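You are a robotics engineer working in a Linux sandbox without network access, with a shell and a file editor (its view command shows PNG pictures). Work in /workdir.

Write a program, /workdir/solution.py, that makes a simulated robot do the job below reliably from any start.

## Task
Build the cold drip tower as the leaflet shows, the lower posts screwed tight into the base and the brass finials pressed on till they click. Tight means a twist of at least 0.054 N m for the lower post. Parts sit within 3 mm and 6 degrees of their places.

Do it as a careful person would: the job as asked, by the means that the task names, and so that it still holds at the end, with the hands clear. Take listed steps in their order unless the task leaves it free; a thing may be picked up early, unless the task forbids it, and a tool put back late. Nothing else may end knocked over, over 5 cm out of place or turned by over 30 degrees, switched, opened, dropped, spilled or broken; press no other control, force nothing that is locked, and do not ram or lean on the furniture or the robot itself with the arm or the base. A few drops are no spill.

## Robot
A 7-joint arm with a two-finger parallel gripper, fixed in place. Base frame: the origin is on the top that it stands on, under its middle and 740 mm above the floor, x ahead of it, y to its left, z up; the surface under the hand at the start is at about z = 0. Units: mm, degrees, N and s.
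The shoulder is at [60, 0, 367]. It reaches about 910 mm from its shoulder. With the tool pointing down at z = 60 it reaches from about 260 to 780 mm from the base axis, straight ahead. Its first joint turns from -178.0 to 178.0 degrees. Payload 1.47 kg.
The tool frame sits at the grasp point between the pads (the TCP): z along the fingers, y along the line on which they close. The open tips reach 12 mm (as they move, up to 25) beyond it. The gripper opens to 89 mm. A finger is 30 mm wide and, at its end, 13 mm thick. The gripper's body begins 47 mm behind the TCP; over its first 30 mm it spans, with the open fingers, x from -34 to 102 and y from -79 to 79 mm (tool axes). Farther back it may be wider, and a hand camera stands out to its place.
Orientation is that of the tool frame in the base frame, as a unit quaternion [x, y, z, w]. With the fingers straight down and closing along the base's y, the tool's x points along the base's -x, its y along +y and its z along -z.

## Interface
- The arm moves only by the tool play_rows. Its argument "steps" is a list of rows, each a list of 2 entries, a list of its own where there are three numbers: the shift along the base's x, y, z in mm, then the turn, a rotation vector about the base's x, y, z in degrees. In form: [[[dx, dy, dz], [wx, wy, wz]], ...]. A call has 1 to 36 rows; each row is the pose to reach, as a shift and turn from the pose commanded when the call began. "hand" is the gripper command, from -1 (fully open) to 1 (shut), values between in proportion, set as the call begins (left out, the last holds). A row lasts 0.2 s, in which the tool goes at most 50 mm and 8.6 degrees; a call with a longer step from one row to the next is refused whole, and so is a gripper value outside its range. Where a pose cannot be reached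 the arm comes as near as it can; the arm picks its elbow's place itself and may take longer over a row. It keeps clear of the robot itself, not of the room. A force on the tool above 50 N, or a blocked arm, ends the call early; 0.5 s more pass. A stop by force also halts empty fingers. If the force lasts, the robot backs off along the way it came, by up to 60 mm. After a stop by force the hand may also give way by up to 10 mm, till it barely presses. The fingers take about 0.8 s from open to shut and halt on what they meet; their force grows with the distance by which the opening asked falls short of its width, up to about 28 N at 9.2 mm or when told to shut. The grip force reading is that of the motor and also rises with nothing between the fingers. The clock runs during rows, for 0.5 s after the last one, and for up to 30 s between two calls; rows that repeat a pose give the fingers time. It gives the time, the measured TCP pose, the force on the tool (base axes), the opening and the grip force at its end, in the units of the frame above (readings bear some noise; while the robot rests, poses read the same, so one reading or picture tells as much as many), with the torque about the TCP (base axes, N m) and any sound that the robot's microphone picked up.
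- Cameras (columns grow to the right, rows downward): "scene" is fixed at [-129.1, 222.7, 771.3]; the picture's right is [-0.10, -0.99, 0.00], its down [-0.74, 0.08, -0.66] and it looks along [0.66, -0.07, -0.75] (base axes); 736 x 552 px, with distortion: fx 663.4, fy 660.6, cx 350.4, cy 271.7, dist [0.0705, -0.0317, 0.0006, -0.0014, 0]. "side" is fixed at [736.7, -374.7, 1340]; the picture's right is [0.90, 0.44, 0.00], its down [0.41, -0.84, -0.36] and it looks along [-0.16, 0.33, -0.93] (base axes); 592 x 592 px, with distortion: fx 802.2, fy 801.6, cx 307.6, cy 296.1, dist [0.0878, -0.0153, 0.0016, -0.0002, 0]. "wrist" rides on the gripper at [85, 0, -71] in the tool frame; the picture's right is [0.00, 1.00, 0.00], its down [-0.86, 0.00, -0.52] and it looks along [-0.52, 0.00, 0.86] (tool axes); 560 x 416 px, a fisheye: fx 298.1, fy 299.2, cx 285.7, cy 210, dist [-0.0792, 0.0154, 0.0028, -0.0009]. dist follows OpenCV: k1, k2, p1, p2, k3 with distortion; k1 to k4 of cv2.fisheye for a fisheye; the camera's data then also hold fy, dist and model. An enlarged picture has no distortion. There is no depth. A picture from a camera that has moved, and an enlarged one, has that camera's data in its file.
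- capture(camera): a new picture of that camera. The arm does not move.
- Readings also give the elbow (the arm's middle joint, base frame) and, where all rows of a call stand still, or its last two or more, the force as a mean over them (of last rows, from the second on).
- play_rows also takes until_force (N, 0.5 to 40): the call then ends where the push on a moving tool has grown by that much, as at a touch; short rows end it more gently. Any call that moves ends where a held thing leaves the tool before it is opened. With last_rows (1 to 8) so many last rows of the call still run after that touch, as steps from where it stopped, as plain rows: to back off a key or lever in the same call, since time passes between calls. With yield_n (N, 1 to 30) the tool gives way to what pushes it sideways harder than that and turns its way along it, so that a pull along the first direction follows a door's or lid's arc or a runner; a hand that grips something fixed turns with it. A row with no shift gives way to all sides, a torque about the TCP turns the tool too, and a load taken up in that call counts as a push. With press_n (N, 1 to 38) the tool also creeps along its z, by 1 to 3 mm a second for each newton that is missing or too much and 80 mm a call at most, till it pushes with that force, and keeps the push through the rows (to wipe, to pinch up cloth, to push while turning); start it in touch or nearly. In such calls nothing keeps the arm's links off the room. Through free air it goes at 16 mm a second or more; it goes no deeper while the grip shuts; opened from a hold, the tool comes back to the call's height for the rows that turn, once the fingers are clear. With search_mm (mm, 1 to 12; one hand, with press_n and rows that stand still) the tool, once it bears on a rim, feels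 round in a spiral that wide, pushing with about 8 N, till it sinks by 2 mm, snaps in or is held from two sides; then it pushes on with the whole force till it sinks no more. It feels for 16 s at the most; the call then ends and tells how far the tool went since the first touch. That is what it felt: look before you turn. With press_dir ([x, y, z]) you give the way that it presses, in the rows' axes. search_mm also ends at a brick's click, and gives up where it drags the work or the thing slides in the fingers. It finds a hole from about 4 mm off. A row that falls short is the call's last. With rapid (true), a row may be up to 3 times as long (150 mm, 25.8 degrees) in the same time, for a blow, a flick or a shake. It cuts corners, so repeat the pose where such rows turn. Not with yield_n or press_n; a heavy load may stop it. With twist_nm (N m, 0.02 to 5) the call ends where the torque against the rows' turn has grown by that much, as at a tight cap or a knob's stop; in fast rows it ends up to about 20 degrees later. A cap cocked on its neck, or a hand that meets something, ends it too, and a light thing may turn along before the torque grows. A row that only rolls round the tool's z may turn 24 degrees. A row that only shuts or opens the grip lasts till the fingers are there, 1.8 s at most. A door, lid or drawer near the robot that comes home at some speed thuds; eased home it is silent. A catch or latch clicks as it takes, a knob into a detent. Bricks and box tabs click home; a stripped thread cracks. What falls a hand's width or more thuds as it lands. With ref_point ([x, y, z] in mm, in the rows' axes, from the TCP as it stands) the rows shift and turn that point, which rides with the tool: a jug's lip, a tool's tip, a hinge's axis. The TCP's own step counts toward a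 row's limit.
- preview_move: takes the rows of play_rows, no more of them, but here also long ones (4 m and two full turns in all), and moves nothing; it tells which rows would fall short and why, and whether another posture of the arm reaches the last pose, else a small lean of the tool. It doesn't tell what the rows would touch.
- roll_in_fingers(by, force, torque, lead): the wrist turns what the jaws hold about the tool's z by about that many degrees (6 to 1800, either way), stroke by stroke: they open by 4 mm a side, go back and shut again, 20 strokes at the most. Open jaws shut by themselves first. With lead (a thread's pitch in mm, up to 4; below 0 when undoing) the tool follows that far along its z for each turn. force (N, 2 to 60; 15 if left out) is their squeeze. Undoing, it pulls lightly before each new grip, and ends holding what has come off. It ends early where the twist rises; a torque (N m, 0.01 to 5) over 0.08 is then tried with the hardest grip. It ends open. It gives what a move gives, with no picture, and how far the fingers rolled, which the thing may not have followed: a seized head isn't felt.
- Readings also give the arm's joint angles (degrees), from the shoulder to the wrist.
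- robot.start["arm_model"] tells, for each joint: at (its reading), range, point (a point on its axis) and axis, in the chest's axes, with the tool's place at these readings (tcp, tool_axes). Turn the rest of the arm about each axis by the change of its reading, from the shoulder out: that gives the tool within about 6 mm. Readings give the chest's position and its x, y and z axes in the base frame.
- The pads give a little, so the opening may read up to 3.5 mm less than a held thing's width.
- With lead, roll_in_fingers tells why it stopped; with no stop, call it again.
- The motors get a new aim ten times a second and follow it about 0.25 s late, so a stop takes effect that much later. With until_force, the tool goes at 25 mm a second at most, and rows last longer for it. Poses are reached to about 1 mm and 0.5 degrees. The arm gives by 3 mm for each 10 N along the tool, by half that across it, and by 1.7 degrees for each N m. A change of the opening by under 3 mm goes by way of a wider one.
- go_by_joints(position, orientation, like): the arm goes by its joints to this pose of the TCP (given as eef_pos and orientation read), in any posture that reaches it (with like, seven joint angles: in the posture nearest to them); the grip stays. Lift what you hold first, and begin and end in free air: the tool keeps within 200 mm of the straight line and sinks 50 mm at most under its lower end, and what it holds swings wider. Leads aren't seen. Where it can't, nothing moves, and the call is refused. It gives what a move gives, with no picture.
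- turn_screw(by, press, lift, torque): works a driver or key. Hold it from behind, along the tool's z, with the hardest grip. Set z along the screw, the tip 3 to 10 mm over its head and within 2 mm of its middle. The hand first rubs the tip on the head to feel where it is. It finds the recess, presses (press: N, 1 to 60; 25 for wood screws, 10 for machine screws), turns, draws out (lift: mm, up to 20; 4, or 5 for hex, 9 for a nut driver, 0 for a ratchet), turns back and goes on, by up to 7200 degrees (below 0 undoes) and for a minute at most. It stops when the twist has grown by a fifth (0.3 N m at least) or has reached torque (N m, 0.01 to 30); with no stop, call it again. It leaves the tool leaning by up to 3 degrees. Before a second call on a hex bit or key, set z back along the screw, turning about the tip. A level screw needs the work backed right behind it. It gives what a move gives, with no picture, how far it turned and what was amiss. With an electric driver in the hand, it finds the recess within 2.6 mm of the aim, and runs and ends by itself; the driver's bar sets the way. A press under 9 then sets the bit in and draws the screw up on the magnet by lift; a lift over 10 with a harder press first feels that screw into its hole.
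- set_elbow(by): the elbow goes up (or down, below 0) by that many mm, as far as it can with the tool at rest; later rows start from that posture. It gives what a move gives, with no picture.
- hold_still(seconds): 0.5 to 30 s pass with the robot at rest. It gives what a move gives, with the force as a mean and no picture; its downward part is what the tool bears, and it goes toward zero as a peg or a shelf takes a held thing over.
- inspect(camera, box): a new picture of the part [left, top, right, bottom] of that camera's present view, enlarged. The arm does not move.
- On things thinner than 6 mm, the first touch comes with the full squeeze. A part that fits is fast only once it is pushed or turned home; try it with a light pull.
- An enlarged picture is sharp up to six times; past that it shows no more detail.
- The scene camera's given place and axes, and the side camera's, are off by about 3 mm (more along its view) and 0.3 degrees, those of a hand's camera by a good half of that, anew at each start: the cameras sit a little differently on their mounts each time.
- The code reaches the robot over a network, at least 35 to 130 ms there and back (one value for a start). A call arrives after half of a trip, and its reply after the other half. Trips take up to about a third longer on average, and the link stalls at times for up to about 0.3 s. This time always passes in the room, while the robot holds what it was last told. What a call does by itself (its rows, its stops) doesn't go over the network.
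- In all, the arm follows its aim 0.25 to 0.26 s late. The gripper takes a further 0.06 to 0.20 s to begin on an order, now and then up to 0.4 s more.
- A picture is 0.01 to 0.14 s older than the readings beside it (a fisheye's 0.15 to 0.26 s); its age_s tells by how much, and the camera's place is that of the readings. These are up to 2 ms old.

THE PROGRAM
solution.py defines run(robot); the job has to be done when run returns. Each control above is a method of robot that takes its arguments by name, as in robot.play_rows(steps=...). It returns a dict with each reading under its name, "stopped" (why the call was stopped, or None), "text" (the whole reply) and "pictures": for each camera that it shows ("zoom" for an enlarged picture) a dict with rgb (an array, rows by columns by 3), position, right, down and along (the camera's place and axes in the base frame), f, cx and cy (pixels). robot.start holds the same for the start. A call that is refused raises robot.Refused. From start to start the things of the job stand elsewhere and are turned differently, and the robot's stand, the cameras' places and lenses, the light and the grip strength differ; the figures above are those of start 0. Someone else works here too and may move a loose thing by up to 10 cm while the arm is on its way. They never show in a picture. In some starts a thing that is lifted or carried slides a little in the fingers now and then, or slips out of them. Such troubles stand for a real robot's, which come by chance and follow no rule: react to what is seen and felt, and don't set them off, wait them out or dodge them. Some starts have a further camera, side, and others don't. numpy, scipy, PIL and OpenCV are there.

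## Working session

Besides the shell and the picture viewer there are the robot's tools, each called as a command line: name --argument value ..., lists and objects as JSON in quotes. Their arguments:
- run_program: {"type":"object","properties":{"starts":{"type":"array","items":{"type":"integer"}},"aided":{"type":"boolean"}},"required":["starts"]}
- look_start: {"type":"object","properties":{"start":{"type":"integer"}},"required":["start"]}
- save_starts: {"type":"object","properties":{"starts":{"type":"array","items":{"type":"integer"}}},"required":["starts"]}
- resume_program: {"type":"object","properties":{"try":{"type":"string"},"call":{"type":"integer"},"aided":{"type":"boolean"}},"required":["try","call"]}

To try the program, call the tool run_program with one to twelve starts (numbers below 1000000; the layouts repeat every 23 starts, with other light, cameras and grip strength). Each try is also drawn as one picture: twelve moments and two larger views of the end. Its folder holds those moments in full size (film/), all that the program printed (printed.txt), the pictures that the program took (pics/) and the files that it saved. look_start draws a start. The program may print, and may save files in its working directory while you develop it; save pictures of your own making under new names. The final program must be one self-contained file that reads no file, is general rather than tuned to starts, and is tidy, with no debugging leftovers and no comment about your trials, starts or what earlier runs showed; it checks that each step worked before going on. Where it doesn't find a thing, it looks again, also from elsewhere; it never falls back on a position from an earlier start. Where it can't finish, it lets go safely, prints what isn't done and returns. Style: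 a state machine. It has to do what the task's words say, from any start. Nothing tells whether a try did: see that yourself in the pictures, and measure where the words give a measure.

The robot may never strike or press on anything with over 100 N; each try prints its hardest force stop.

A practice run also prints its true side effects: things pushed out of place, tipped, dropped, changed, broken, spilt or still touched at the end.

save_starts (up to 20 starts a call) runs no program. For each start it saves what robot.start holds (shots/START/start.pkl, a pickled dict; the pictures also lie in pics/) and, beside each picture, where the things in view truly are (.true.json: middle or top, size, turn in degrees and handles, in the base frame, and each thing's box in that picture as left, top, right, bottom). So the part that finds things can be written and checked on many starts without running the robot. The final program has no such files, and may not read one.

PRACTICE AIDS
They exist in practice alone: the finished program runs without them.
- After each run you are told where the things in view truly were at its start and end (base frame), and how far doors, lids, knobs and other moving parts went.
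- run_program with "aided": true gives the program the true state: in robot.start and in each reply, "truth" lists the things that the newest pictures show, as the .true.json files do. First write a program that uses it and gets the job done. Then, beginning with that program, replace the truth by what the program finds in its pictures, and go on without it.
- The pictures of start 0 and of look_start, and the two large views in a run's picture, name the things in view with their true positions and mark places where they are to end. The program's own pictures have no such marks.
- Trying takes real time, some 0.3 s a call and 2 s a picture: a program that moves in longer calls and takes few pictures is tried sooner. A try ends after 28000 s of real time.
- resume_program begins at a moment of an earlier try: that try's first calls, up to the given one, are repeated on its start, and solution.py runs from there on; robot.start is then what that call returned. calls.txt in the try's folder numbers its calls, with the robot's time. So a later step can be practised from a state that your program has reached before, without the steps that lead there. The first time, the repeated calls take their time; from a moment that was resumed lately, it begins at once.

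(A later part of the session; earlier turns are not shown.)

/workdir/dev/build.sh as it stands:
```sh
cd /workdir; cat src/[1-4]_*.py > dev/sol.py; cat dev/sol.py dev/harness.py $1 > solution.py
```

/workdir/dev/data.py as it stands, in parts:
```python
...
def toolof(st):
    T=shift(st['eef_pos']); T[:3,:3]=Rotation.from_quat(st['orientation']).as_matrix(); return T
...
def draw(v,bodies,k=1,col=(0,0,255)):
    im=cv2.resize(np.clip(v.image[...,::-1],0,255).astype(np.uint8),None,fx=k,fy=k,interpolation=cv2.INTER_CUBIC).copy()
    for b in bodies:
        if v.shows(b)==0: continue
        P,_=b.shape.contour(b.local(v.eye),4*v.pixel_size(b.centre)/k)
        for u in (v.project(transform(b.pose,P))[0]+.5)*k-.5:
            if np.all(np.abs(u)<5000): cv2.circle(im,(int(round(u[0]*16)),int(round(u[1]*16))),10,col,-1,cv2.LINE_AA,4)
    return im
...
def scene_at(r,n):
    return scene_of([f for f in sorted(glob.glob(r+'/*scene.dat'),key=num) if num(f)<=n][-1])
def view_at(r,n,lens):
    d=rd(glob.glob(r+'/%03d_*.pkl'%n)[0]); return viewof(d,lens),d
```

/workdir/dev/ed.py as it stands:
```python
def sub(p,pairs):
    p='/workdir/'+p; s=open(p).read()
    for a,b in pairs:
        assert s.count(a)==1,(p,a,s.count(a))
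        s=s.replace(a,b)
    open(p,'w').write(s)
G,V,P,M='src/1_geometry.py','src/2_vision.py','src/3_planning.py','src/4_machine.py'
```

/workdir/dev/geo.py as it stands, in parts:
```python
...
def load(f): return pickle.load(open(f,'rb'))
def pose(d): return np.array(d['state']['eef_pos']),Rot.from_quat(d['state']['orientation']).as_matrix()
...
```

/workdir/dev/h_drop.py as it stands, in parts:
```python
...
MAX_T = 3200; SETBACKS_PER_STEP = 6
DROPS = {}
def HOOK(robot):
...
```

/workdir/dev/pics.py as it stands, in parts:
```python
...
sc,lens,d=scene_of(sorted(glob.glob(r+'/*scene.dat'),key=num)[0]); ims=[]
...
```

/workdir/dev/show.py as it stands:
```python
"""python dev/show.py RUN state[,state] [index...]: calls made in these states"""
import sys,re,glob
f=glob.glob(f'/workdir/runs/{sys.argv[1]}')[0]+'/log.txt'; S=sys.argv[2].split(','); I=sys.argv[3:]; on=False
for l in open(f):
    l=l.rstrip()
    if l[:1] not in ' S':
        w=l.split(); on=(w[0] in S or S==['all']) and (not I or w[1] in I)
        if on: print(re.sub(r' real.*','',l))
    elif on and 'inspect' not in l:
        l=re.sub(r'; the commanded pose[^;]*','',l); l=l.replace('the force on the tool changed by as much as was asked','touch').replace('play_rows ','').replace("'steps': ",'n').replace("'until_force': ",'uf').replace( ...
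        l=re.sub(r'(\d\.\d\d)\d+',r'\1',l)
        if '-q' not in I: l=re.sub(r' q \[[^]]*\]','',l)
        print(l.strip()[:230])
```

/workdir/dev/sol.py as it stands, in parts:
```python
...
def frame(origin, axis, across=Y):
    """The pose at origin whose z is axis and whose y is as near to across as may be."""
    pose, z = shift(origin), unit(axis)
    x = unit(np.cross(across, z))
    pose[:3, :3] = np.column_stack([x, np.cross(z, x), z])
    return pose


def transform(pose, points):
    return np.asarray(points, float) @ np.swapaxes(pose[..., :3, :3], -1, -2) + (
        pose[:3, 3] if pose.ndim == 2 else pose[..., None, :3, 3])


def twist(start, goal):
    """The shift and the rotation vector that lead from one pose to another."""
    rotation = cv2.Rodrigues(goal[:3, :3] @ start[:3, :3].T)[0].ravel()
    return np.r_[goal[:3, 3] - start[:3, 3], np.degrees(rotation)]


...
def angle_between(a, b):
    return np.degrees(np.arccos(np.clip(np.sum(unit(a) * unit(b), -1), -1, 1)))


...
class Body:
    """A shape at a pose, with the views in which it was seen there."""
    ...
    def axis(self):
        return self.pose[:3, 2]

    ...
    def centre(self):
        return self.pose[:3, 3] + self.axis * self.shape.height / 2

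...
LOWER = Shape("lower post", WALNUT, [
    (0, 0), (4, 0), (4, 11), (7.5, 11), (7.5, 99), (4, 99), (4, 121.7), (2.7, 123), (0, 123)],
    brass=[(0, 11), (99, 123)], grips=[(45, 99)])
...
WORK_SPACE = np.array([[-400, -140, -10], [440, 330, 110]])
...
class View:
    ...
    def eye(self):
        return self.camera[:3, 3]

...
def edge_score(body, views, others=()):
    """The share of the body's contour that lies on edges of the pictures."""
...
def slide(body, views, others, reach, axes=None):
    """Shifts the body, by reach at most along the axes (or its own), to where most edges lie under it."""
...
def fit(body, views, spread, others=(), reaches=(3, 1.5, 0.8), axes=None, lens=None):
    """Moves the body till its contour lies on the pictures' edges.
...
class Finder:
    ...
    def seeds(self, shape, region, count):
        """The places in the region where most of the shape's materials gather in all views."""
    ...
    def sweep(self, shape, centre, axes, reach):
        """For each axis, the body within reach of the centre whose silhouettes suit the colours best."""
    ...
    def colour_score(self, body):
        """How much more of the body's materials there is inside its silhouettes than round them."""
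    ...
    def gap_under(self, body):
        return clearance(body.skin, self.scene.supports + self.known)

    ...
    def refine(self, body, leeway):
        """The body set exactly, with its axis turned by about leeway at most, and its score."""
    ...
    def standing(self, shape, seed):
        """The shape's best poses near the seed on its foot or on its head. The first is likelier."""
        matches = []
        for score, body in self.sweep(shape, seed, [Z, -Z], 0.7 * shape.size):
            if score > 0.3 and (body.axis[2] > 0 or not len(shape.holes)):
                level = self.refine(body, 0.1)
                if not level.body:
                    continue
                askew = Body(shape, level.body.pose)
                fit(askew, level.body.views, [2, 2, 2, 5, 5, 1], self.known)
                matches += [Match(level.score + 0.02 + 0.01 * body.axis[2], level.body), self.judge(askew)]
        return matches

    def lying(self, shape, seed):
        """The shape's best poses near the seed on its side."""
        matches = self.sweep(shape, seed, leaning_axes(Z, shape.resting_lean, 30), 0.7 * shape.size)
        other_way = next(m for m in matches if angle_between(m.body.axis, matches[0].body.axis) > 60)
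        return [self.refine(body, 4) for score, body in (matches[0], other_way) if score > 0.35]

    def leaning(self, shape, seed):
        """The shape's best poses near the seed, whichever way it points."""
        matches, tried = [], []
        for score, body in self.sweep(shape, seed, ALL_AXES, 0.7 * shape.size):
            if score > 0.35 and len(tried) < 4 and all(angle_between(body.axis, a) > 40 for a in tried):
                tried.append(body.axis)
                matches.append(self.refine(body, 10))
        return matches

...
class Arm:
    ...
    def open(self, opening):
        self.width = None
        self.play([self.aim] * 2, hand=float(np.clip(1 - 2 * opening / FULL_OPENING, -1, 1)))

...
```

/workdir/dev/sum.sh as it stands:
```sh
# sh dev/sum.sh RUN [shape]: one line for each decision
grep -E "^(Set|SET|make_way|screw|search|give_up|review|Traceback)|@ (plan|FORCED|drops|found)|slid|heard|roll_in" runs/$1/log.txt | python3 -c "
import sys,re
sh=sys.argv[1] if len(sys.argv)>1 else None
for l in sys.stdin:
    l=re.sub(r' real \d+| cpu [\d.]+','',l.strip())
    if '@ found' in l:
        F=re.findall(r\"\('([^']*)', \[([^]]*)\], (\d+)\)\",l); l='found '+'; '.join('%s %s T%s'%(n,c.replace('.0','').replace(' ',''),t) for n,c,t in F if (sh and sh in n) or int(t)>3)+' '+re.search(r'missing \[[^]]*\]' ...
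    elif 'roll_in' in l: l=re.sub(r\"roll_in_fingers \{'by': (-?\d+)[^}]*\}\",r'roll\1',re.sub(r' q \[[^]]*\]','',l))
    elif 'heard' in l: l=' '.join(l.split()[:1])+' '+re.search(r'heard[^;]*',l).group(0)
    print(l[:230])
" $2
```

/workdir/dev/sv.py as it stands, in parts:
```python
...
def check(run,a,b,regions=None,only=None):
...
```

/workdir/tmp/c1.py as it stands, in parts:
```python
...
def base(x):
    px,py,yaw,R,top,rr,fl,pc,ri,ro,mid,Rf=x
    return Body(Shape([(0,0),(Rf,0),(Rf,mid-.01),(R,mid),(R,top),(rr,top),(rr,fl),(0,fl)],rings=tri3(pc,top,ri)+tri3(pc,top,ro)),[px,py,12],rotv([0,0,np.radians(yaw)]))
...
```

View /workdir/tmp/m.png

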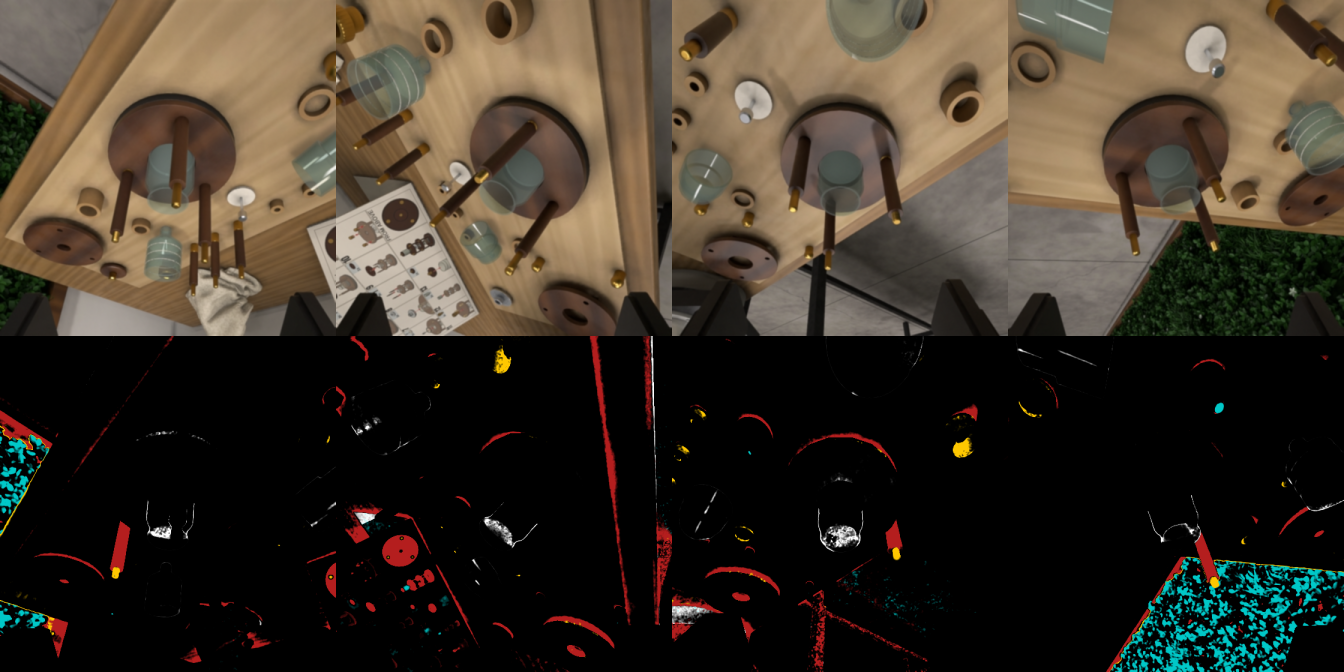

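```bash
cd /workdir; export OMP_NUM_THREADS=1; cat > tmp/d.py <<'EOF'
import sys; sys.path.insert(0,'/workdir/dev')
from sv import *
sc,V,T,fd,found=check('028_start30',359,368,[np.array([[0,0,0],[9,9,9]])],only=['lower post'])
for seed in fd.seeds(LOWER,WORK_SPACE,8):
    M=fd.sweep(LOWER,seed,[Z,-Z],.7*LOWER.size); print(seed.round(),[(round(m.score,2),m.body.centre.round().tolist()) for m in M])
    if norm(seed[:2]-[411,-422])<40:
        for m in M:
            m=fd.refine(m.body,.1); print('  ',round(m.score,2),m.body.centre.round().tolist(),round(angle_between(m.body.axis,Z)),round(fd.gap_under(m.body),1),round(fd.colour_score(m.body),2))
EOF
python tmp/d.py
```

```text
028_start30 359 368 4 views; missing ['lower post'] [] cpu 1
[ 549. -129.   48.] [(np.float32(0.2), [524.0, -141.0, 60.0]), (np.float32(0.2), [524.0, -141.0, 54.0])]
[ 523. -143.   64.] [(np.float32(0.2), [523.0, -143.0, 64.0]), (np.float32(0.19), [529.0, -137.0, 45.0])]
[ 413. -423.   93.] [(np.float32(0.29), [413.0, -423.0, 87.0]), (np.float32(0.29), [413.0, -423.0, 68.0])]
   0.77 [411.0, -422.0, 72.0] 180 -0.2 0.82
   0.77 [411.0, -422.0, 72.0] 180 -0.2 0.82
[ 532. -135.   16.] [(np.float32(0.23), [525.0, -141.0, 47.0]), (np.float32(0.2), [525.0, -141.0, 59.0])]
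[ 469. -168.   92.] [(np.float32(0.17), [469.0, -168.0, 98.0]), (np.float32(0.17), [469.0, -168.0, 98.0])]
[ 540. -137.   96.] [(np.float32(0.18), [522.0, -143.0, 59.0]), (np.float32(0.18), [528.0, -137.0, 53.0])]
[ 566. -123.   80.] [(np.float32(0.2), [522.0, -142.0, 55.0]), (np.float32(0.19), [522.0, -142.0, 61.0])]
[ 178. -160.   25.] [(np.float32(0.08), [197.0, -185.0, 12.0]), (np.float32(0.08), [190.0, -166.0, 6.0])]
[ 195. -177.   33.] [(np.float32(0.08), [189.0, -202.0, 76.0]), (np.float32(0.07), [189.0, -165.0, 2.0])]
[ 212. -194.   33.] [(np.float32(0.08), [206.0, -238.0, 57.0]), (np.float32(0.08), [187.0, -163.0, -4.0])]
[ 161. -143.   21.] [(np.float32(0.09), [192.0, -168.0, 2.0]), (np.float32(0.08), [192.0, -168.0, 8.0])]
[ 226. -220.   21.] [(np.float32(0.09), [220.0, -244.0, 52.0]), (np.float32(0.09), [214.0, -244.0, 52.0])]
[ 543. -106.   48.] [(np.float32(0.22), [549.0, -75.0, 11.0]), (np.float32(0.21), [537.0, -112.0, 48.0])]
[ 571. -140.   48.] [(np.float32(0.22), [528.0, -140.0, 48.0]), (np.float32(0.21), [528.0, -140.0, 60.0])]
[ 243. -237.   21.] [(np.float32(0.1), [268.0, -261.0, 64.0]), (np.float32(0.08), [212.0, -243.0, 64.0])]
[ 523. -115.   40.] [(np.float32(0.21), [529.0, -133.0, 59.0]), (np.float32(0.2), [529.0, -133.0, 46.0])]
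[ 243. -203.   17.] [(np.float32(0.09), [218.0, -246.0, 54.0]), (np.float32(0.09), [218.0, -246.0, 54.0])]
[ 209. -237.   17.] [(np.float32(0.1), [209.0, -243.0, 35.0]), (np.float32(0.09), [209.0, -243.0, 48.0])]
[ 260. -186.   17.] [(np.float32(0.09), [254.0, -198.0, 35.0]), (np.float32(0.08), [254.0, -198.0, 54.0])]
[ 506. -160.   76.] [(np.float32(0.18), [525.0, -141.0, 58.0]), (np.float32(0.18), [525.0, -141.0, 51.0])]
[ 260. -220.   33.] [(np.float32(0.1), [217.0, -244.0, 51.0]), (np.float32(0.09), [272.0, -263.0, 76.0])]
[ 172. -183.   29.] [(np.float32(0.08), [191.0, -164.0, -2.0]), (np.float32(0.07), [191.0, -164.0, 4.0])]
[ 226. -254.   33.] [(np.float32(0.09), [208.0, -241.0, 45.0]), (np.float32(0.09), [220.0, -247.0, 51.0])]
[ 192. -254.   17.] [(np.float32(0.1), [217.0, -247.0, 54.0]), (np.float32(0.09), [217.0, -247.0, 54.0])]
```

```bash
cd /workdir; cat > tmp/e.py <<'EOF'
import sys; sys.path.insert(0,'/workdir/dev')
from ed import *
sub(V,[('if score > 0.3 and (body.axis[2] > 0','if score > 0.24 and (body.axis[2] > 0'),
('(matches[0], other_way) if score > 0.35]','(matches[0], other_way) if score > 0.3]'),
('if score > 0.35 and len(tried) < 4','if score > 0.3 and len(tried) < 4')])
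EOF
python tmp/e.py; sed -i 's/^DROPS = {}/DROPS = {31: [4, 12, 16], 32: [5, 8, 15], 34: [6, 11, 17], 35: [3, 7, 13]}/' dev/h_drop.py; sh dev/build.sh dev/h_drop.py; for f in runs/02[3-7]*/log.txt; do grep -H -B2 "SETBACK.*\(left the\|slid\)" $f | cut -c1-260; done
```

```text
runs/027_start50/log.txt-lift 7 spreader real 900
runs/027_start50/log.txt-   201 590 play_rows {'steps': 8} [208.8, 227.6, 88.5] o 0.0 F [0.4, 0.2, 0.0] q [47, 1, 9, 168, -2, 10, -16] stopped in row 8: the held thing left the tool; the commanded pose is now the measured one
runs/027_start50/log.txt:SETBACK lift the part left the fingers
--
runs/027_start50/log.txt-   223 628 play_rows {'steps': 5} [208.6, 228.0, 219.5] o 19.7 F [0.3, 1.1, 0.2] q [51, -31, 7, 164, 5, 47, -22] 
runs/027_start50/log.txt-   224 630 play_rows {'steps': 21} [385.4, 116.1, 217.9] o 0.2 F [0.6, -0.5, -0.2] q [27, -14, -8, 151, -3, 43, -21] heard: thud ; stopped in row 13: the held thing left the tool; the commanded pose is now the measured one
runs/027_start50/log.txt:SETBACK carry the part left the fingers
--
runs/027_start50/log.txt-lift 17 lid real 1778
runs/027_start50/log.txt-   490 1185 play_rows {'steps': 8} [820.2, 201.1, 99.7] o 0.0 F [0.1, -0.2, -0.5] q [17, 65, -3, 66, 7, 19, -4] 
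runs/027_start50/log.txt:SETBACK lift the part left the fingers
--
runs/027_start50/log.txt-search 17 lid real 1782
runs/027_start50/log.txt-   491 1186 go_by_joints {} [821.2, 201.3, 100.9] o 0.0 F [-0.2, 0.2, 0.1] q [17, 65, -3, 66, 7, 19, -4] stopped: the held thing left the tool; the commanded pose is now the measured one
runs/027_start50/log.txt:SETBACK search the held thing left the tool; the commanded pose is now the measured one
```

run_program --starts '[31,32,34,35]' --aided true

```text
start 31: the program ran to its end; ended at 890 s after 315 calls; force stops 0; side effects: none; picture: runs/030_start31/film.png
truly, at the start (base frame, mm): upper post middle [543.0, -270.0, 62.0], turned -45.0 degrees; upper post middle [578.0, -305.0, 62.0], turned -45.0 degrees; upper post middle [614.0, -341.0, 62.0], turned -45.0 degrees; wide holed shelf middle [185.0, -169.0, 30.0], turned -45.0 degrees; narrow holed shelf middle [595.0, -579.0, 30.0], turned -45.0 degrees; small glass carafe middle [297.0, -245.0, 46.0], turned -74.0 degrees; grounds glass middle [362.0, 48.0, 27.0], turned 76.0 degrees; ceramic filter middle [392.0, -61.0, 34.0], turned -68.0 degrees; drip spreader middle [257.0, -23.0, 23.0], turned 160.0 degrees; brass drip valve middle [639.0, -467.0, 35.0], turned 25.0 degrees; water glass middle [513.0, -426.0, 55.0], turned 53.0 degrees; walnut tower lid middle [706.0, -385.0, 27.0], turned -64.0 degrees; lower post middle [423.0, -150.0, 76.0], turned -45.0 degrees; brass finial middle [574.0, -235.0, 24.0], turned -58.0 degrees; lower post middle [458.0, -185.0, 76.0], turned -45.0 degrees; brass finial middle [501.0, -624.0, 12.0], turned 59.0 degrees
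truly, at the end (base frame, mm): upper post middle [543.0, -270.0, 62.0], turned -45.0 degrees; upper post middle [578.0, -305.0, 62.0], turned -45.0 degrees; upper post middle [614.0, -341.0, 62.0], turned -45.0 degrees; wide holed shelf middle [185.0, -169.0, 30.0], turned -45.0 degrees; narrow holed shelf middle [595.0, -579.0, 30.0], turned -45.0 degrees; small glass carafe middle [396.0, -366.0, 57.0], turned -85.0 degrees; grounds glass middle [362.0, 48.0, 27.0], turned 76.0 degrees; ceramic filter middle [392.0, -61.0, 34.0], turned -68.0 degrees; drip spreader middle [257.0, -23.0, 23.0], turned 160.0 degrees; brass drip valve middle [639.0, -467.0, 35.0], turned 25.0 degrees; water glass middle [513.0, -426.0, 55.0], turned 53.0 degrees; walnut tower lid middle [706.0, -385.0, 27.0], turned -64.0 degrees; lower post middle [341.0, -352.0, 83.0], turned -43.0 degrees; brass finial middle [574.0, -235.0, 24.0], turned -58.0 degrees; lower post middle [403.0, -399.0, 84.0], turned -53.0 degrees; brass finial middle [501.0, -624.0, 12.0], turned 59.0 degrees
Setback in screw: the post is not between the fingers
Setback in choose: no lower post has been found
Setback in choose: no lower post has been found
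Setback in choose: no lower post has been found
Setback in choose: no lower post has been found
Setback in choose: no lower post has been found
Setback in make_way: the lower post cannot be gripped
Not done: lower post, wide shelf, grounds glass, filter, spreader, upper post, upper post, upper post, narrow shelf, finial, finial, finial, valve, water glass, lid
sim 890 real 1559 cpu 388

start 32: the program ran to its end; ended at 1262 s after 601 calls; force stops 0; side effects: none; picture: runs/030_start32/film.png
truly, at the start (base frame, mm): upper post middle [543.0, -270.0, 62.0], turned -45.0 degrees; upper post middle [578.0, -305.0, 62.0], turned -45.0 degrees; upper post middle [614.0, -341.0, 62.0], turned -45.0 degrees; wide holed shelf middle [185.0, -169.0, 30.0], turned -45.0 degrees; narrow holed shelf middle [595.0, -579.0, 30.0], turned -45.0 degrees; small glass carafe middle [231.0, -303.0, 46.0], turned 172.0 degrees; grounds glass middle [342.0, -149.0, 44.0], turned 121.0 degrees; ceramic filter middle [446.0, -77.0, 28.0], turned -180.0 degrees; drip spreader middle [277.0, -8.0, 23.0], turned -157.0 degrees; brass drip valve middle [483.0, -534.0, 35.0], turned 15.0 degrees; water glass middle [646.0, -262.0, 43.0], turned -143.0 degrees; walnut tower lid middle [731.0, -473.0, 27.0], turned 175.0 degrees; lower post middle [423.0, -150.0, 76.0], turned -45.0 degrees; brass finial middle [516.0, -339.0, 24.0], turned -114.0 degrees; lower post middle [458.0, -185.0, 76.0], turned -45.0 degrees; brass finial middle [656.0, -410.0, 24.0], turned 101.0 degrees
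truly, at the end (base frame, mm): upper post middle [438.0, -326.0, 178.0], turned -48.0 degrees; upper post middle [340.0, -352.0, 178.0], turned -7.0 degrees; upper post middle [411.0, -423.0, 178.0], turned -37.0 degrees; wide holed shelf middle [397.0, -368.0, 124.0], turned -45.0 degrees; narrow holed shelf middle [396.0, -367.0, 212.0], turned 75.0 degrees; small glass carafe middle [396.0, -366.0, 57.0], turned 157.0 degrees; grounds glass middle [397.0, -367.0, 130.0], turned 134.0 degrees; ceramic filter middle [397.0, -366.0, 130.0], turned -164.0 degrees; drip spreader middle [397.0, -367.0, 166.0], turned 175.0 degrees; brass drip valve middle [483.0, -534.0, 35.0], turned 15.0 degrees; water glass middle [646.0, -262.0, 43.0], turned -143.0 degrees; walnut tower lid middle [730.0, -473.0, 27.0], turned 175.0 degrees; lower post middle [340.0, -352.0, 83.0], turned -58.0 degrees; brass finial middle [340.0, -352.0, 229.0], turned 179.0 degrees; lower post middle [438.0, -326.0, 83.0], turned -42.0 degrees; brass finial middle [438.0, -326.0, 229.0], turned 86.0 degrees
Setback in lift: the part left the fingers
Setback in carry: the part left the fingers
Setback in lift: the part left the fingers
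Setback in approach: the finial is not where it was seen
Setback in approach: the finial is not where it was seen
Setback in approach: the finial is not where it was seen
Setback in approach: the finial is not where it was seen
Setback in approach: the finial is not where it was seen
Setback in approach: the finial is not where it was seen
Setback in approach: the finial is not where it was seen
Setback in approach: the finial is not where it was seen
Not done: finial, valve, water glass, lid
sim 1262 real 2103 cpu 234

start 34: the program ran to its end; ended at 1504 s after 608 calls; force stops 0; side effects: none; picture: runs/030_start34/film.png
truly, at the start (base frame, mm): upper post middle [543.0, -270.0, 62.0], turned -45.0 degrees; upper post middle [578.0, -305.0, 62.0], turned -45.0 degrees; upper post middle [614.0, -341.0, 62.0], turned -45.0 degrees; wide holed shelf middle [185.0, -169.0, 30.0], turned -45.0 degrees; narrow holed shelf middle [595.0, -579.0, 30.0], turned -45.0 degrees; small glass carafe middle [221.0, -312.0, 46.0], turned -175.0 degrees; grounds glass middle [322.0, -264.0, 44.0], turned 33.0 degrees; ceramic filter middle [595.0, -227.0, 28.0], turned 109.0 degrees; drip spreader middle [285.0, 21.0, 23.0], turned 74.0 degrees; brass drip valve middle [418.0, -548.0, 23.0], turned -144.0 degrees; water glass middle [593.0, -413.0, 55.0], turned -128.0 degrees; walnut tower lid middle [750.0, -476.0, 27.0], turned -20.0 degrees; lower post middle [423.0, -150.0, 76.0], turned -45.0 degrees; brass finial middle [472.0, -448.0, 24.0], turned -41.0 degrees; lower post middle [458.0, -185.0, 76.0], turned -45.0 degrees; brass finial middle [438.0, -115.0, 24.0], turned -94.0 degrees
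truly, at the end (base frame, mm): upper post middle [437.0, -326.0, 178.0], turned -41.0 degrees; upper post middle [340.0, -352.0, 178.0], turned -54.0 degrees; upper post middle [411.0, -423.0, 178.0], turned -37.0 degrees; wide holed shelf middle [397.0, -367.0, 124.0], turned 75.0 degrees; narrow holed shelf middle [396.0, -367.0, 212.0], turned 75.0 degrees; small glass carafe middle [396.0, -367.0, 57.0], turned -174.0 degrees; grounds glass middle [396.0, -367.0, 130.0], turned -23.0 degrees; ceramic filter middle [397.0, -367.0, 130.0], turned 43.0 degrees; drip spreader middle [396.0, -367.0, 166.0], turned 15.0 degrees; brass drip valve middle [418.0, -548.0, 23.0], turned -144.0 degrees; water glass middle [593.0, -413.0, 55.0], turned -128.0 degrees; walnut tower lid middle [750.0, -476.0, 27.0], turned -20.0 degrees; lower post middle [411.0, -423.0, 83.0], turned -44.0 degrees; brass finial middle [472.0, -448.0, 24.0], turned -41.0 degrees; lower post middle [340.0, -352.0, 83.0], turned -28.0 degrees; brass finial middle [438.0, -115.0, 24.0], turned -94.0 degrees
Setback in carry: the part left the fingers
Setback in approach: go_by_joints was refused: it found no way there; nothing moved
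Setback in carry: the part left the fingers
Setback in carry: the part left the fingers
Setback in choose: no spreader has been found
Setback in choose: no spreader has been found
Setback in choose: no spreader has been found
Setback in choose: no spreader has been found
Setback in choose: no spreader has been found
Setback in choose: no spreader has been found
Setback in choose: no spreader has been found
Not done: spreader, upper post, upper post, upper post, narrow shelf, finial, finial, finial, valve, water glass, lid
sim 1504 real 2491 cpu 512

start 35: the program ran to its end; ended at 1531 s after 693 calls; force stops 0; side effects: dt valve on the floor; picture: runs/030_start35/film.png
truly, at the start (base frame, mm): upper post middle [575.0, 193.0, 62.0], turned 0.0 degrees; upper post middle [625.0, 193.0, 62.0], turned 0.0 degrees; upper post middle [675.0, 193.0, 62.0], turned 0.0 degrees; wide holed shelf middle [250.0, 11.0, 30.0], turned 0.0 degrees; narrow holed shelf middle [830.0, 11.0, 30.0], turned 0.0 degrees; small glass carafe middle [418.0, -21.0, 46.0], turned -94.0 degrees; grounds glass middle [614.0, 302.0, 27.0], turned 9.0 degrees; ceramic filter middle [200.0, 142.0, 34.0], turned -97.0 degrees; drip spreader middle [289.0, 242.0, 23.0], turned -5.0 degrees; brass drip valve middle [698.0, -93.0, 23.0], turned -83.0 degrees; water glass middle [666.0, 138.0, 55.0], turned -167.0 degrees; walnut tower lid middle [774.0, 141.0, 27.0], turned -106.0 degrees; lower post middle [405.0, 193.0, 76.0], turned 0.0 degrees; brass finial middle [346.0, 129.0, 24.0], turned -142.0 degrees; lower post middle [455.0, 193.0, 76.0], turned 0.0 degrees; brass finial middle [409.0, 48.0, 24.0], turned 43.0 degrees
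truly, at the end (base frame, mm): upper post middle [541.0, 78.0, 178.0], turned -7.0 degrees; upper post middle [490.0, -8.0, 178.0], turned 4.0 degrees; upper post middle [591.0, -9.0, 178.0], turned -37.0 degrees; wide holed shelf middle [540.0, 21.0, 124.0], turned 0.0 degrees; narrow holed shelf middle [541.0, 20.0, 212.0], turned 0.0 degrees; small glass carafe middle [541.0, 21.0, 57.0], turned -95.0 degrees; grounds glass middle [540.0, 21.0, 130.0], turned 52.0 degrees; ceramic filter middle [540.0, 22.0, 130.0], turned -138.0 degrees; drip spreader middle [539.0, 21.0, 166.0], turned -38.0 degrees; brass drip valve middle [152.0, -266.0, -725.0], turned -73.0 degrees; water glass middle [666.0, 138.0, 55.0], turned -167.0 degrees; walnut tower lid middle [774.0, 141.0, 27.0], turned -106.0 degrees; lower post middle [590.0, -9.0, 83.0], turned -19.0 degrees; brass finial middle [541.0, 78.0, 229.0], turned -142.0 degrees; lower post middle [490.0, -8.0, 83.0], turned 16.0 degrees; brass finial middle [591.0, -9.0, 229.0], turned 56.0 degrees
Setback in carry: the part left the fingers
Setback in approach: stopped in row 3: the arm was blocked (arm near the robot's body); the commanded pose is now the measured one
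Setback in approach: go_by_joints was refused: it found no way there; nothing moved
Setback in carry: the part left the fingers
Setback in lift: the part left the fingers
Setback in lift: the part left the fingers
Setback in choose: no valve has been found
Setback in choose: no valve has been found
Setback in choose: no valve has been found
Setback in choose: no valve has been found
Setback in choose: no valve has been found
Setback in choose: no valve has been found
Not done: valve, water glass, lid
sim 1531 real 2433 cpu 398
```

```bash
cd /workdir; sh dev/sum.sh 030_start31 "lower post" | cut -c1-220; python dev/show.py 030_start31 approach,grasp,lift,carry,seat,screw 2 | cut -c1-230 | tail -50
```

```text
@ drops {4: 29, 12: 306, 16: 29}
found grounds glass 363,49,24 T79; lower post 424,-149,73 T0; lower post 459,-185,74 T0; lower post 495,-220,74 T0; finial 575,-234,26 T180 missing []
@ plan carafe [ 298. -244.   45.] T0 lean 0 hold [ 0. -0. 41.] cost 0.5
@ plan lower post [ 495. -220.   74.] T0 lean 0 hold [ 0.  0. 95.] cost 0.2
screw 1 lower post
74 208 roll1500 [437.5, -325.4, 114.7] o 22.7 F [0.3, -0.5, 0.1] fingers rolled: 1041.0 ; strokes: 8 ; stopped: the twist at the wrist rose to the torque asked for
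75 220 roll90 [437.2, -325.4, 114.5] o 22.3 F [-0.4, -1.1, 1.1] fingers rolled: 2.0 ; strokes: 2 ; stopped: the twist at the wrist rose to the torque asked for
@ plan lower post [ 424. -149.   73.] T0 lean 0 hold [ 0.  0. 95.] cost 0.4
screw 2 lower post
96 321 roll1500 [340.6, -351.9, 114.5] o 22.9 F [-0.3, 1.2, 0.6] fingers rolled: 1051.0 ; strokes: 8 ; stopped: the twist at the wrist rose to the torque asked for
97 332 roll90 [340.1, -351.8, 114.4] o 22.9 F [-0.1, 0.0, 0.3] fingers rolled: 2.0 ; strokes: 2 ; stopped: the twist at the wrist rose to the torque asked for
@ plan lower post [ 459. -185.   74.] T0 lean 0 hold [-0.  0. 83.] cost 0.4
screw 3 lower post
126 385 roll1500 [411.8, -423.3, 118.5] o 0.0 F [0.2, 0.6, -0.1] fingers rolled: 0.0 ; strokes: 0 ; stopped: the jaws are shut, and hold nothing
SETBACK screw the post is not between the fingers
search 3 lower post
found grounds glass 363,49,24 T79 missing ['lower post']
SETBACK choose no lower post has been found
search 3 lower post
found grounds glass 363,49,25 T79 missing ['lower post']
SETBACK choose no lower post has been found
search 3 lower post
found grounds glass 363,49,24 T79 missing ['lower post']
SETBACK choose no lower post has been found
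search 3 lower post
found grounds glass 363,49,24 T79 missing ['lower post']
SETBACK choose no lower post has been found
search 3 lower post
found grounds glass 363,49,25 T79 missing ['lower post']
SETBACK choose no lower post has been found
search 3 lower post
found grounds glass 363,49,25 T79; lower post 545,-107,30 T114 missing []
make_way 3 lower post
SETBACK make_way the lower post cannot be gripped
give_up 3 lower post
approach 2 lower post
80 230 go_by_joints {} [423.9,-149.8,206.8] o 22.7 F [-0.7,1.0,-0.4]
81 231 {n2,hand: 0.37} [423.9,-149.6,206.7] o 27.7 F [-0.5,0.2,0.4]
@ still_there lower post True 0.73 [-0.2 -0.1  0.3  0.   0.   0. ] [ 423.7 -149.6   73.4]
84 234 {n4} [423.7,-149.4,137.1] o 27.7 F [0.2,-0.2,0.2]
@ still_there lower post True 0.84 [ 0.   0.1  0.4 -0.   0.  -0. ] [ 423.8 -149.5   73.9]
grasp 2 lower post
87 238 {n6,uf5} [423.4,-149.6,107.5] o 27.7 F [0.4,0.4,-0.5]
88 240 {n4,hand: 1} [423.3,-149.5,107.4] o 14.9 F [-0.5,-0.1,0.0]
lift 2 lower post
89 242 {n8} [423.2,-149.5,147.6] o 14.9 F [0.0,0.8,-0.7]
90 244 {n5} [423.1,-149.1,200.4] o 14.9 F [-1.1,0.6,-0.4]
carry 2 lower post
91 248 {n13} [341.0,-351.9,147.7] o 14.9 F [0.7,1.0,-0.7]
@ find_held lower post 0.93 [-0.1 -1.1 -0.2 -0.2  0.2 -0. ] 0.5s
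seat 2 lower post
94 251 {n4} [341.0,-352.2,129.5] o 14.9 F [-0.1,-0.4,-0.2]
95 253 {n6,uf4} [340.8,-351.7,118.0] o 14.9 F [0.6,0.5,0.1] row 6: touch
screw 2 lower post
96 321 roll_in_fingers {by: 1500,torque: 0.08,force: 15,lead: np.float64(1.25)} [340.6,-351.9,114.5] o 22.9 F [-0.3,1.2,0.6] fingers rolled: 1051.0 ; strokes: 8 ; stopped: the twist at the wrist rose to the torque asked for
97 332 roll_in_fingers {by: 90,torque: 0.11,force: 15,lead: np.float64(1.25)} [340.1,-351.8,114.4] o 22.9 F [-0.1,0.0,0.3] fingers rolled: 2.0 ; strokes: 2 ; stopped: the twist at the wrist rose to the torque asked for
98 334 {n5} [339.1,-350.7,144.6] o 22.9 F [-0.8,1.2,-0.8]
99 336 {n5} [337.4,-351.9,214.6] o 22.9 F [0.8,-0.3,-0.2]
```

```bash
cd /workdir; sh dev/sum.sh 030_start32 "finial" | cut -c1-250 | tail -42; grep "still_there finial" runs/030_start32/log.txt
```

```text
found finial 516,-338,24 T0; finial 656,-409,24 T0; finial 553,-194,12 T0 missing []
@ plan upper post [ 543. -269.   61.] T0 lean 0 hold [ 0.  0. 77.] cost 0.2
@ plan upper post [ 579. -304.   62.] T0 lean 0 hold [ 0.  0. 77.] cost 0.4
@ plan upper post [ 614. -340.   61.] T0 lean 0 hold [-0. -0. 77.] cost 0.5
@ plan narrow shelf [ 595. -578.   29.] T0 lean -45 hold [16. 41. 21.] cost 5.5
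@ plan finial [ 553. -194.   12.] T0 lean 0 hold [-9.  0. 29.] cost 2.5
SETBACK approach the finial is not where it was seen
search 12 finial
found finial 516,-338,23 T0; finial 656,-409,24 T0; finial 616,-232,11 T0 missing []
@ plan finial [ 656. -409.   24.] T0 lean 15 hold [-4. -0. 34.] cost 2.6
449 heard: snap 
@ plan finial [ 516. -338.   23.] T0 lean -15 hold [ 4.  0. 34.] cost 2.4
472 heard: snap 
@ plan finial [ 616. -232.   11.] T0 lean 15 hold [-4. -0. 34.] cost 3.7
SETBACK approach the finial is not where it was seen
search 14 finial
found finial 616,-232,11 T0 missing []
@ plan finial [ 616. -232.   11.] T0 lean 15 hold [-4.  0. 34.] cost 3.6
SETBACK approach the finial is not where it was seen
search 14 finial
found finial 616,-232,12 T0 missing []
@ plan finial [ 616. -232.   12.] T0 lean 15 hold [-4.  0. 34.] cost 3.5
SETBACK approach the finial is not where it was seen
search 14 finial
found finial 616,-232,12 T0 missing []
@ plan finial [ 616. -232.   12.] T0 lean 15 hold [-4.  0. 34.] cost 3.7
SETBACK approach the finial is not where it was seen
search 14 finial
found finial 616,-233,11 T0 missing []
@ plan finial [ 616. -233.   11.] T0 lean 15 hold [-4.  0. 34.] cost 3.7
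SETBACK approach the finial is not where it was seen
search 14 finial
found finial 616,-232,11 T0 missing []
@ plan finial [ 616. -232.   11.] T0 lean 15 hold [-4.  0. 34.] cost 3.6
SETBACK approach the finial is not where it was seen
search 14 finial
found finial 616,-232,12 T0 missing []
@ plan finial [ 616. -232.   12.] T0 lean 15 hold [-3.  0. 34.] cost 3.8
SETBACK approach the finial is not where it was seen
search 14 finial
found  missing ['finial']
give_up 14 finial
   @ still_there finial True 0.82 [-0.1 -0.1  0.6  0.  -0.   0. ] [ 553.  -194.2   12.5]
   @ still_there finial False 0.10 [0. 0. 0. 0. 0. 0.] [ 553.  -194.2   12.5]
   @ still_there finial True 0.87 [0.1 0.  0.  0.  0.  0. ] [ 656.4 -408.9   23.8]
   @ still_there finial True 0.85 [ 0.  0.  0.  0.  0. -0.] [ 656.4 -408.9   23.8]
   @ still_there finial True 0.68 [-0.   0.1  0.3  0.  -0.   0. ] [ 515.5 -337.9   23.1]
   @ still_there finial True 0.74 [ 0.   0.1  0.3  0.  -0.   0. ] [ 515.5 -337.8   23.5]
   @ still_there finial True 0.54 [-0.1  0.   0.2 -0.  -0.   0. ] [ 616.1 -232.4   11.2]
   @ still_there finial False 0.34 [0. 0. 0. 0. 0. 0.] [ 616.1 -232.4   11.2]
   @ still_there finial True 0.55 [-0.1 -0.   0.1 -0.  -0.   0. ] [ 616.1 -232.3   11.3]
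   @ still_there finial False 0.34 [0. 0. 0. 0. 0. 0.] [ 616.1 -232.3   11.3]
   @ still_there finial True 0.55 [-0.1 -0.1  0.  -0.  -0.   0. ] [ 616.2 -232.3   11.7]
   @ still_there finial False 0.30 [0. 0. 0. 0. 0. 0.] [ 616.2 -232.3   11.7]
   @ still_there finial True 0.54 [ 0.   0.   0.1 -0.  -0.   0. ] [ 616.1 -232.4   11.7]
   @ still_there finial False 0.31 [0. 0. 0. 0. 0. 0.] [ 616.1 -232.4   11.7]
   @ still_there finial True 0.46 [-0.   0.   0.2 -0.  -0.  -0. ] [ 616.1 -232.5   11.6]
   @ still_there finial False 0.33 [0. 0. 0. 0. 0. 0.] [ 616.1 -232.5   11.6]
   @ still_there finial True 0.49 [-0.1  0.   0.2 -0.  -0.  -0. ] [ 616.1 -232.4   11.6]
   @ still_there finial False 0.35 [0. 0. 0. 0. 0. 0.] [ 616.1 -232.4   11.6]
   @ still_there finial True 0.64 [ 0.1  0.1 -0.1 -0.  -0.  -0. ] [ 616.1 -232.4   11.8]
   @ still_there finial False 0.31 [0. 0. 0. 0. 0. 0.] [ 616.1 -232.4   11.8]
```

```bash
cd /workdir; python dev/show.py 030_start31 approach,grasp,lift,carry,seat,screw,recover 3 | cut -c1-230 | head -50; cat dev/pics.py; python dev/pics.py 030_start31 100 142 4 330
```

```text
approach 3 lower post
102 345 go_by_joints {} [459.4,-184.5,195.7] o 22.9 F [0.1,0.0,0.0]
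103 346 {n2,hand: 0.37} [459.2,-184.9,195.6] o 27.5 F [-0.1,0.4,0.4]
@ still_there lower post True 0.78 [-0.   0.1  0.1  0.1 -0.1  0. ] [ 459.1 -184.9   73.7]
106 350 {n5} [458.3,-184.8,124.5] o 27.5 F [-0.3,0.9,0.2]
@ still_there lower post True 0.74 [-0.   0.   0.2  0.1 -0.  -0. ] [ 459.  -184.9   73.9]
grasp 3 lower post
109 354 {n6,uf5} [458.7,-186.2,95.8] o 27.5 F [-0.4,0.3,-0.2]
110 356 {n4,hand: 1} [458.4,-185.2,95.6] o 14.8 F [-0.7,0.5,0.5]
lift 3 lower post
111 358 {n8} [459.6,-185.6,135.3] o 14.8 F [0.3,0.0,-0.5]
112 360 {n5} [459.3,-184.5,188.3] o 14.8 F [0.2,-0.3,-1.2]
carry 3 lower post
113 361 {n5} [459.3,-183.8,258.1] o 14.8 F [-1.1,0.3,-0.2]
114 365 {n14} [411.6,-421.7,259.1] o 14.8 F [-0.2,0.2,0.0]
115 367 {n8} [412.8,-422.1,135.0] o 14.8 F [-0.2,-0.6,0.6]
@ find_held lower post 0.75 [-2.9 -0.5  4.8 -0.1 -0.3  0. ] 0.4s
seat 3 lower post
118 370 {n3} [412.4,-424.6,122.2] o 14.8 F [-0.1,0.4,-0.5]
119 372 {n6,uf4} [412.1,-425.3,113.5] o 14.8 F [0.6,-0.8,0.6] row 6: touch
screw 3 lower post
120 374 {n2,hand: 0.46} [412.2,-425.3,113.5] o 23.8 F [0.8,-0.3,0.4]
121 375 {n5} [411.2,-425.3,143.6] o 23.8 F [0.5,0.4,-1.3]
122 377 {n5} [411.7,-425.4,212.2] o 23.8 F [0.2,0.1,-0.3]
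123 378 go_by_joints {} [412.3,-422.9,178.4] o 23.8 F [-0.6,0.1,-0.5]
124 379 {n2,hand: 0.37} [412.5,-422.5,178.3] o 27.5 F [0.5,0.7,0.8]
125 382 {n13,uf5} [411.8,-423.3,118.4] o 27.5 F [-0.4,0.5,-0.2]
126 385 roll_in_fingers {by: 1500,torque: 0.08,force: 15,lead: np.float64(1.25)} [411.8,-423.3,118.5] o 0.0 F [0.2,0.6,-0.1] fingers rolled: 0.0 ; strokes: 0 ; stopped: the jaws are shut,and hold nothing
SETBACK screw the post is not between the fingers
recover 3 lower post
127 387 {n5} [412.1,-422.8,148.1] o 0.0 F [0.1,-0.1,-0.5]
128 388 {n5} [412.8,-423.4,219.0] o 0.0 F [0.1,-0.4,0.4]
recover 3 lower post
recover 3 lower post
recover 3 lower post
recover 3 lower post
recover 3 lower post
"""python dev/pics.py RUN first last [cols] [size]: the zoom pictures of these calls, with fitted contours"""
import sys; sys.path.insert(0,'/workdir/dev')
from data import *
r=glob.glob('/workdir/runs/'+sys.argv[1])[0]; a,b=int(sys.argv[2]),int(sys.argv[3]); S=int(sys.argv[5]) if len(sys.argv)>5 else 400
num=lambda f:int(f.split('/')[-1].split('_')[0])
sc,lens,d=scene_of(sorted(glob.glob(r+'/*scene.dat'),key=num)[0]); ims=[]
for f in sorted(glob.glob(r+'/*.pkl'),key=num):
    k=num(f)
    if a<=k<=b:
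        x=rd(f); v=viewof(x,lens); B=[]; im=None
        for g in glob.glob(r+'/%03d_*.dat'%k):
            if 'scene' not in g: t=pickle.load(open(g,'rb')); B.append(Body(BYNAME[t[0]],t[2]))
        im=cv2.resize(draw(v,B),(S,S*v.size[0]//v.size[1])); im=cv2.copyMakeBorder(im[:S],0,max(0,S-im.shape[0]),0,0,cv2.BORDER_CONSTANT)
        cv2.putText(im,f.split('/')[-1][:-4],(4,16),0,.55,(0,255,255),1); ims.append(im)
tile(ims,int(sys.argv[4]) if len(sys.argv)>4 else 4)
```

View /workdir/tmp/m.png

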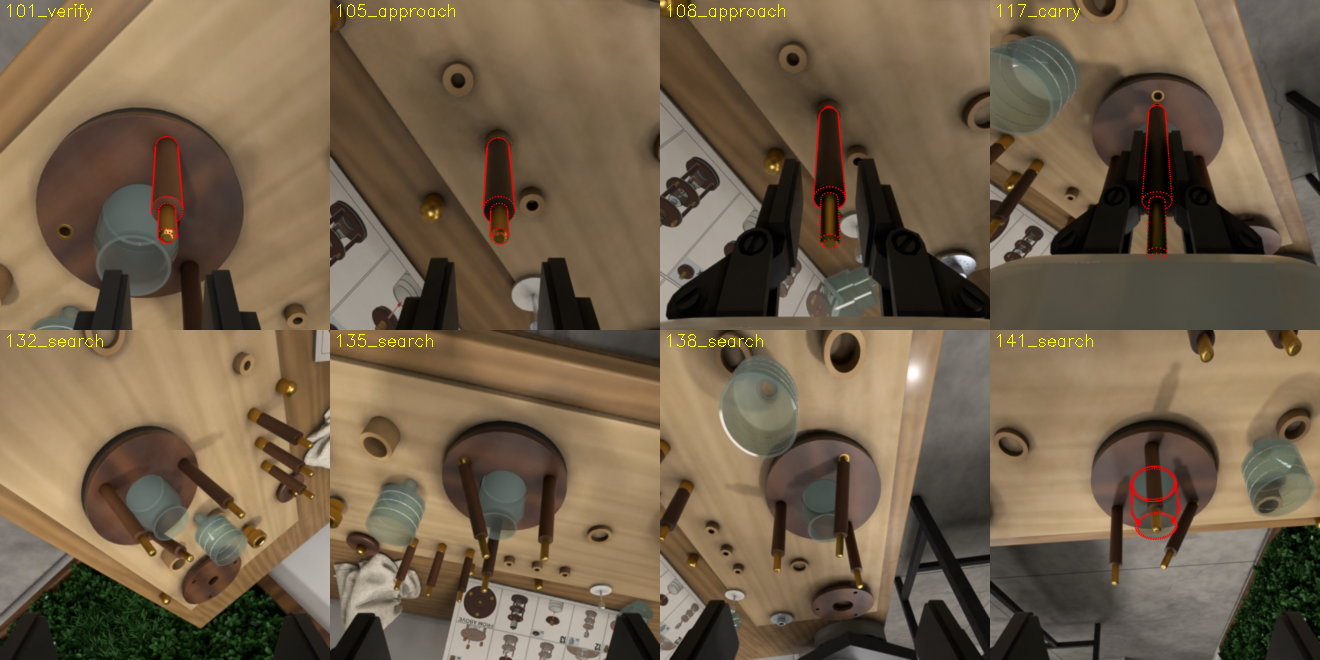

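```bash
cd /workdir; export OMP_NUM_THREADS=1; grep -n "still_there finial False 0.3" -B1 runs/030_start32/log.txt | grep inspect | head -2 | cut -c1-60; cat > tmp/d.py <<'EOF'
import sys; sys.path.insert(0,'/workdir/dev')
from data import *
r='/workdir/runs/030_start31'
name,expected,old,n=pickle.load(open(r+'/117_held.dat','rb')); sc,lens,_=scene_at(r,n); v,d=view_at(r,n,lens); tool=toolof(d['state'])
print([(t['centre'],t['tilt']) for t in d['truth'] if t['name']=='lower post'],Body(LOWER,expected).centre,Body(LOWER,old).centre,twist(np.eye(4),lens.mount),sc.base.pose[:3,3])
others=[sc.base,*sc.placed.values()]
body=Body(LOWER,expected); sight=frame(body.centre,body.centre-v.eye,tool[:3,1]); print(edge_score(body,[v],others))
slide(body,[v],others,(2.5,2.5,0),sight); print(edge_score(body,[v],others),twist(inv(tool)@expected,inv(tool)@body.pose))
fit(body,[v],[0.7,0.7,1.5,0.2,0.3,0.2],others,(1.2,0.8),sight); print(edge_score(body,[v],others),twist(inv(tool)@expected,inv(tool)@body.pose))
v.image=255*(v.image/255)**.55
ims=[draw(v,[b],2)[250:1120,400:720] for b in (Body(LOWER,expected),body,Body(LOWER,old))]+[draw(v,[],2)[250:1120,400:720]]
cv2.imwrite('/workdir/tmp/m.png',np.hstack(ims))
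EOF
python tmp/d.py
```

```text
635-   485 1100 inspect {'box': [232, 177, 340, 285]} [608.0
658-   504 1126 inspect {'box': [231, 174, 340, 283]} [606.5
[([341.0, -352.0, 83.0], 0), ([413.0, -422.0, 115.0], 0)] [ 412.76 -422.05  113.32] [ 412.64 -419.35  108.51] [-0.31  0.49 -0.02 -0.24  0.09  0.03] [ 397.33 -366.5    10.57]
0.34943142420220263
0.5908875993954519 [-0.62 -0.83 -0.56  0.    0.    0.  ]
0.642062796332075 [-0.35 -0.55 -0.22 -0.08  0.14 -0.  ]
```

View /workdir/tmp/m.png

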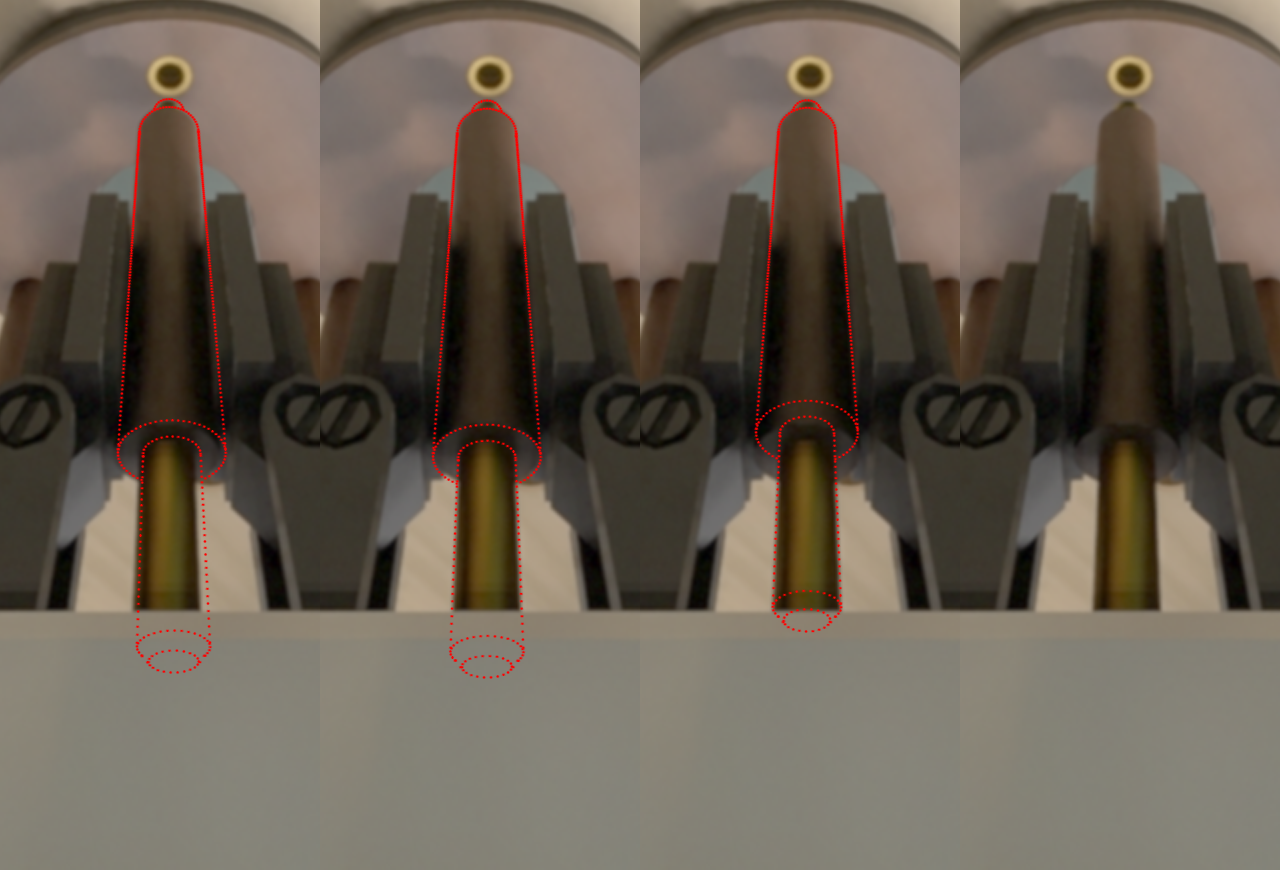

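```bash
cd /workdir; export OMP_NUM_THREADS=1; cat > tmp/d.py <<'EOF'
import sys; sys.path.insert(0,'/workdir/dev')
from data import *
r='/workdir/runs/030_start31'
sc,lens,_=scene_at(r,117); v,d=view_at(r,117,lens); tool=toolof(d['state'])
for u in [(280,429),(60,436),(500,436)]:
    ray=(inv(tool)@v.camera)[:3,:3]@np.r_[(np.array(u)-v.middle)/v.focal,1]; e=transform(inv(tool),v.eye)
    print(u,[ (e+ray*(x-e[0])/ray[0]).round(1) for x in (34,27,20)])
EOF
python tmp/d.py; python dev/pics.py 030_start32 478 496 3 440; cp tmp/m.png tmp/m2.png
```

```text
(280, 429) [array([ 34. ,  -1.3, -48.9]), array([ 27. ,  -1.4, -45.9]), array([ 20. ,  -1.4, -43. ])]
(60, 436) [array([ 34. , -30.8, -49.7]), array([ 27. , -35. , -46.8]), array([ 20. , -39.2, -44. ])]
(500, 436) [array([ 34. ,  28.2, -49.7]), array([ 27. ,  32.2, -46.9]), array([ 20. ,  36.3, -44.1])]
```

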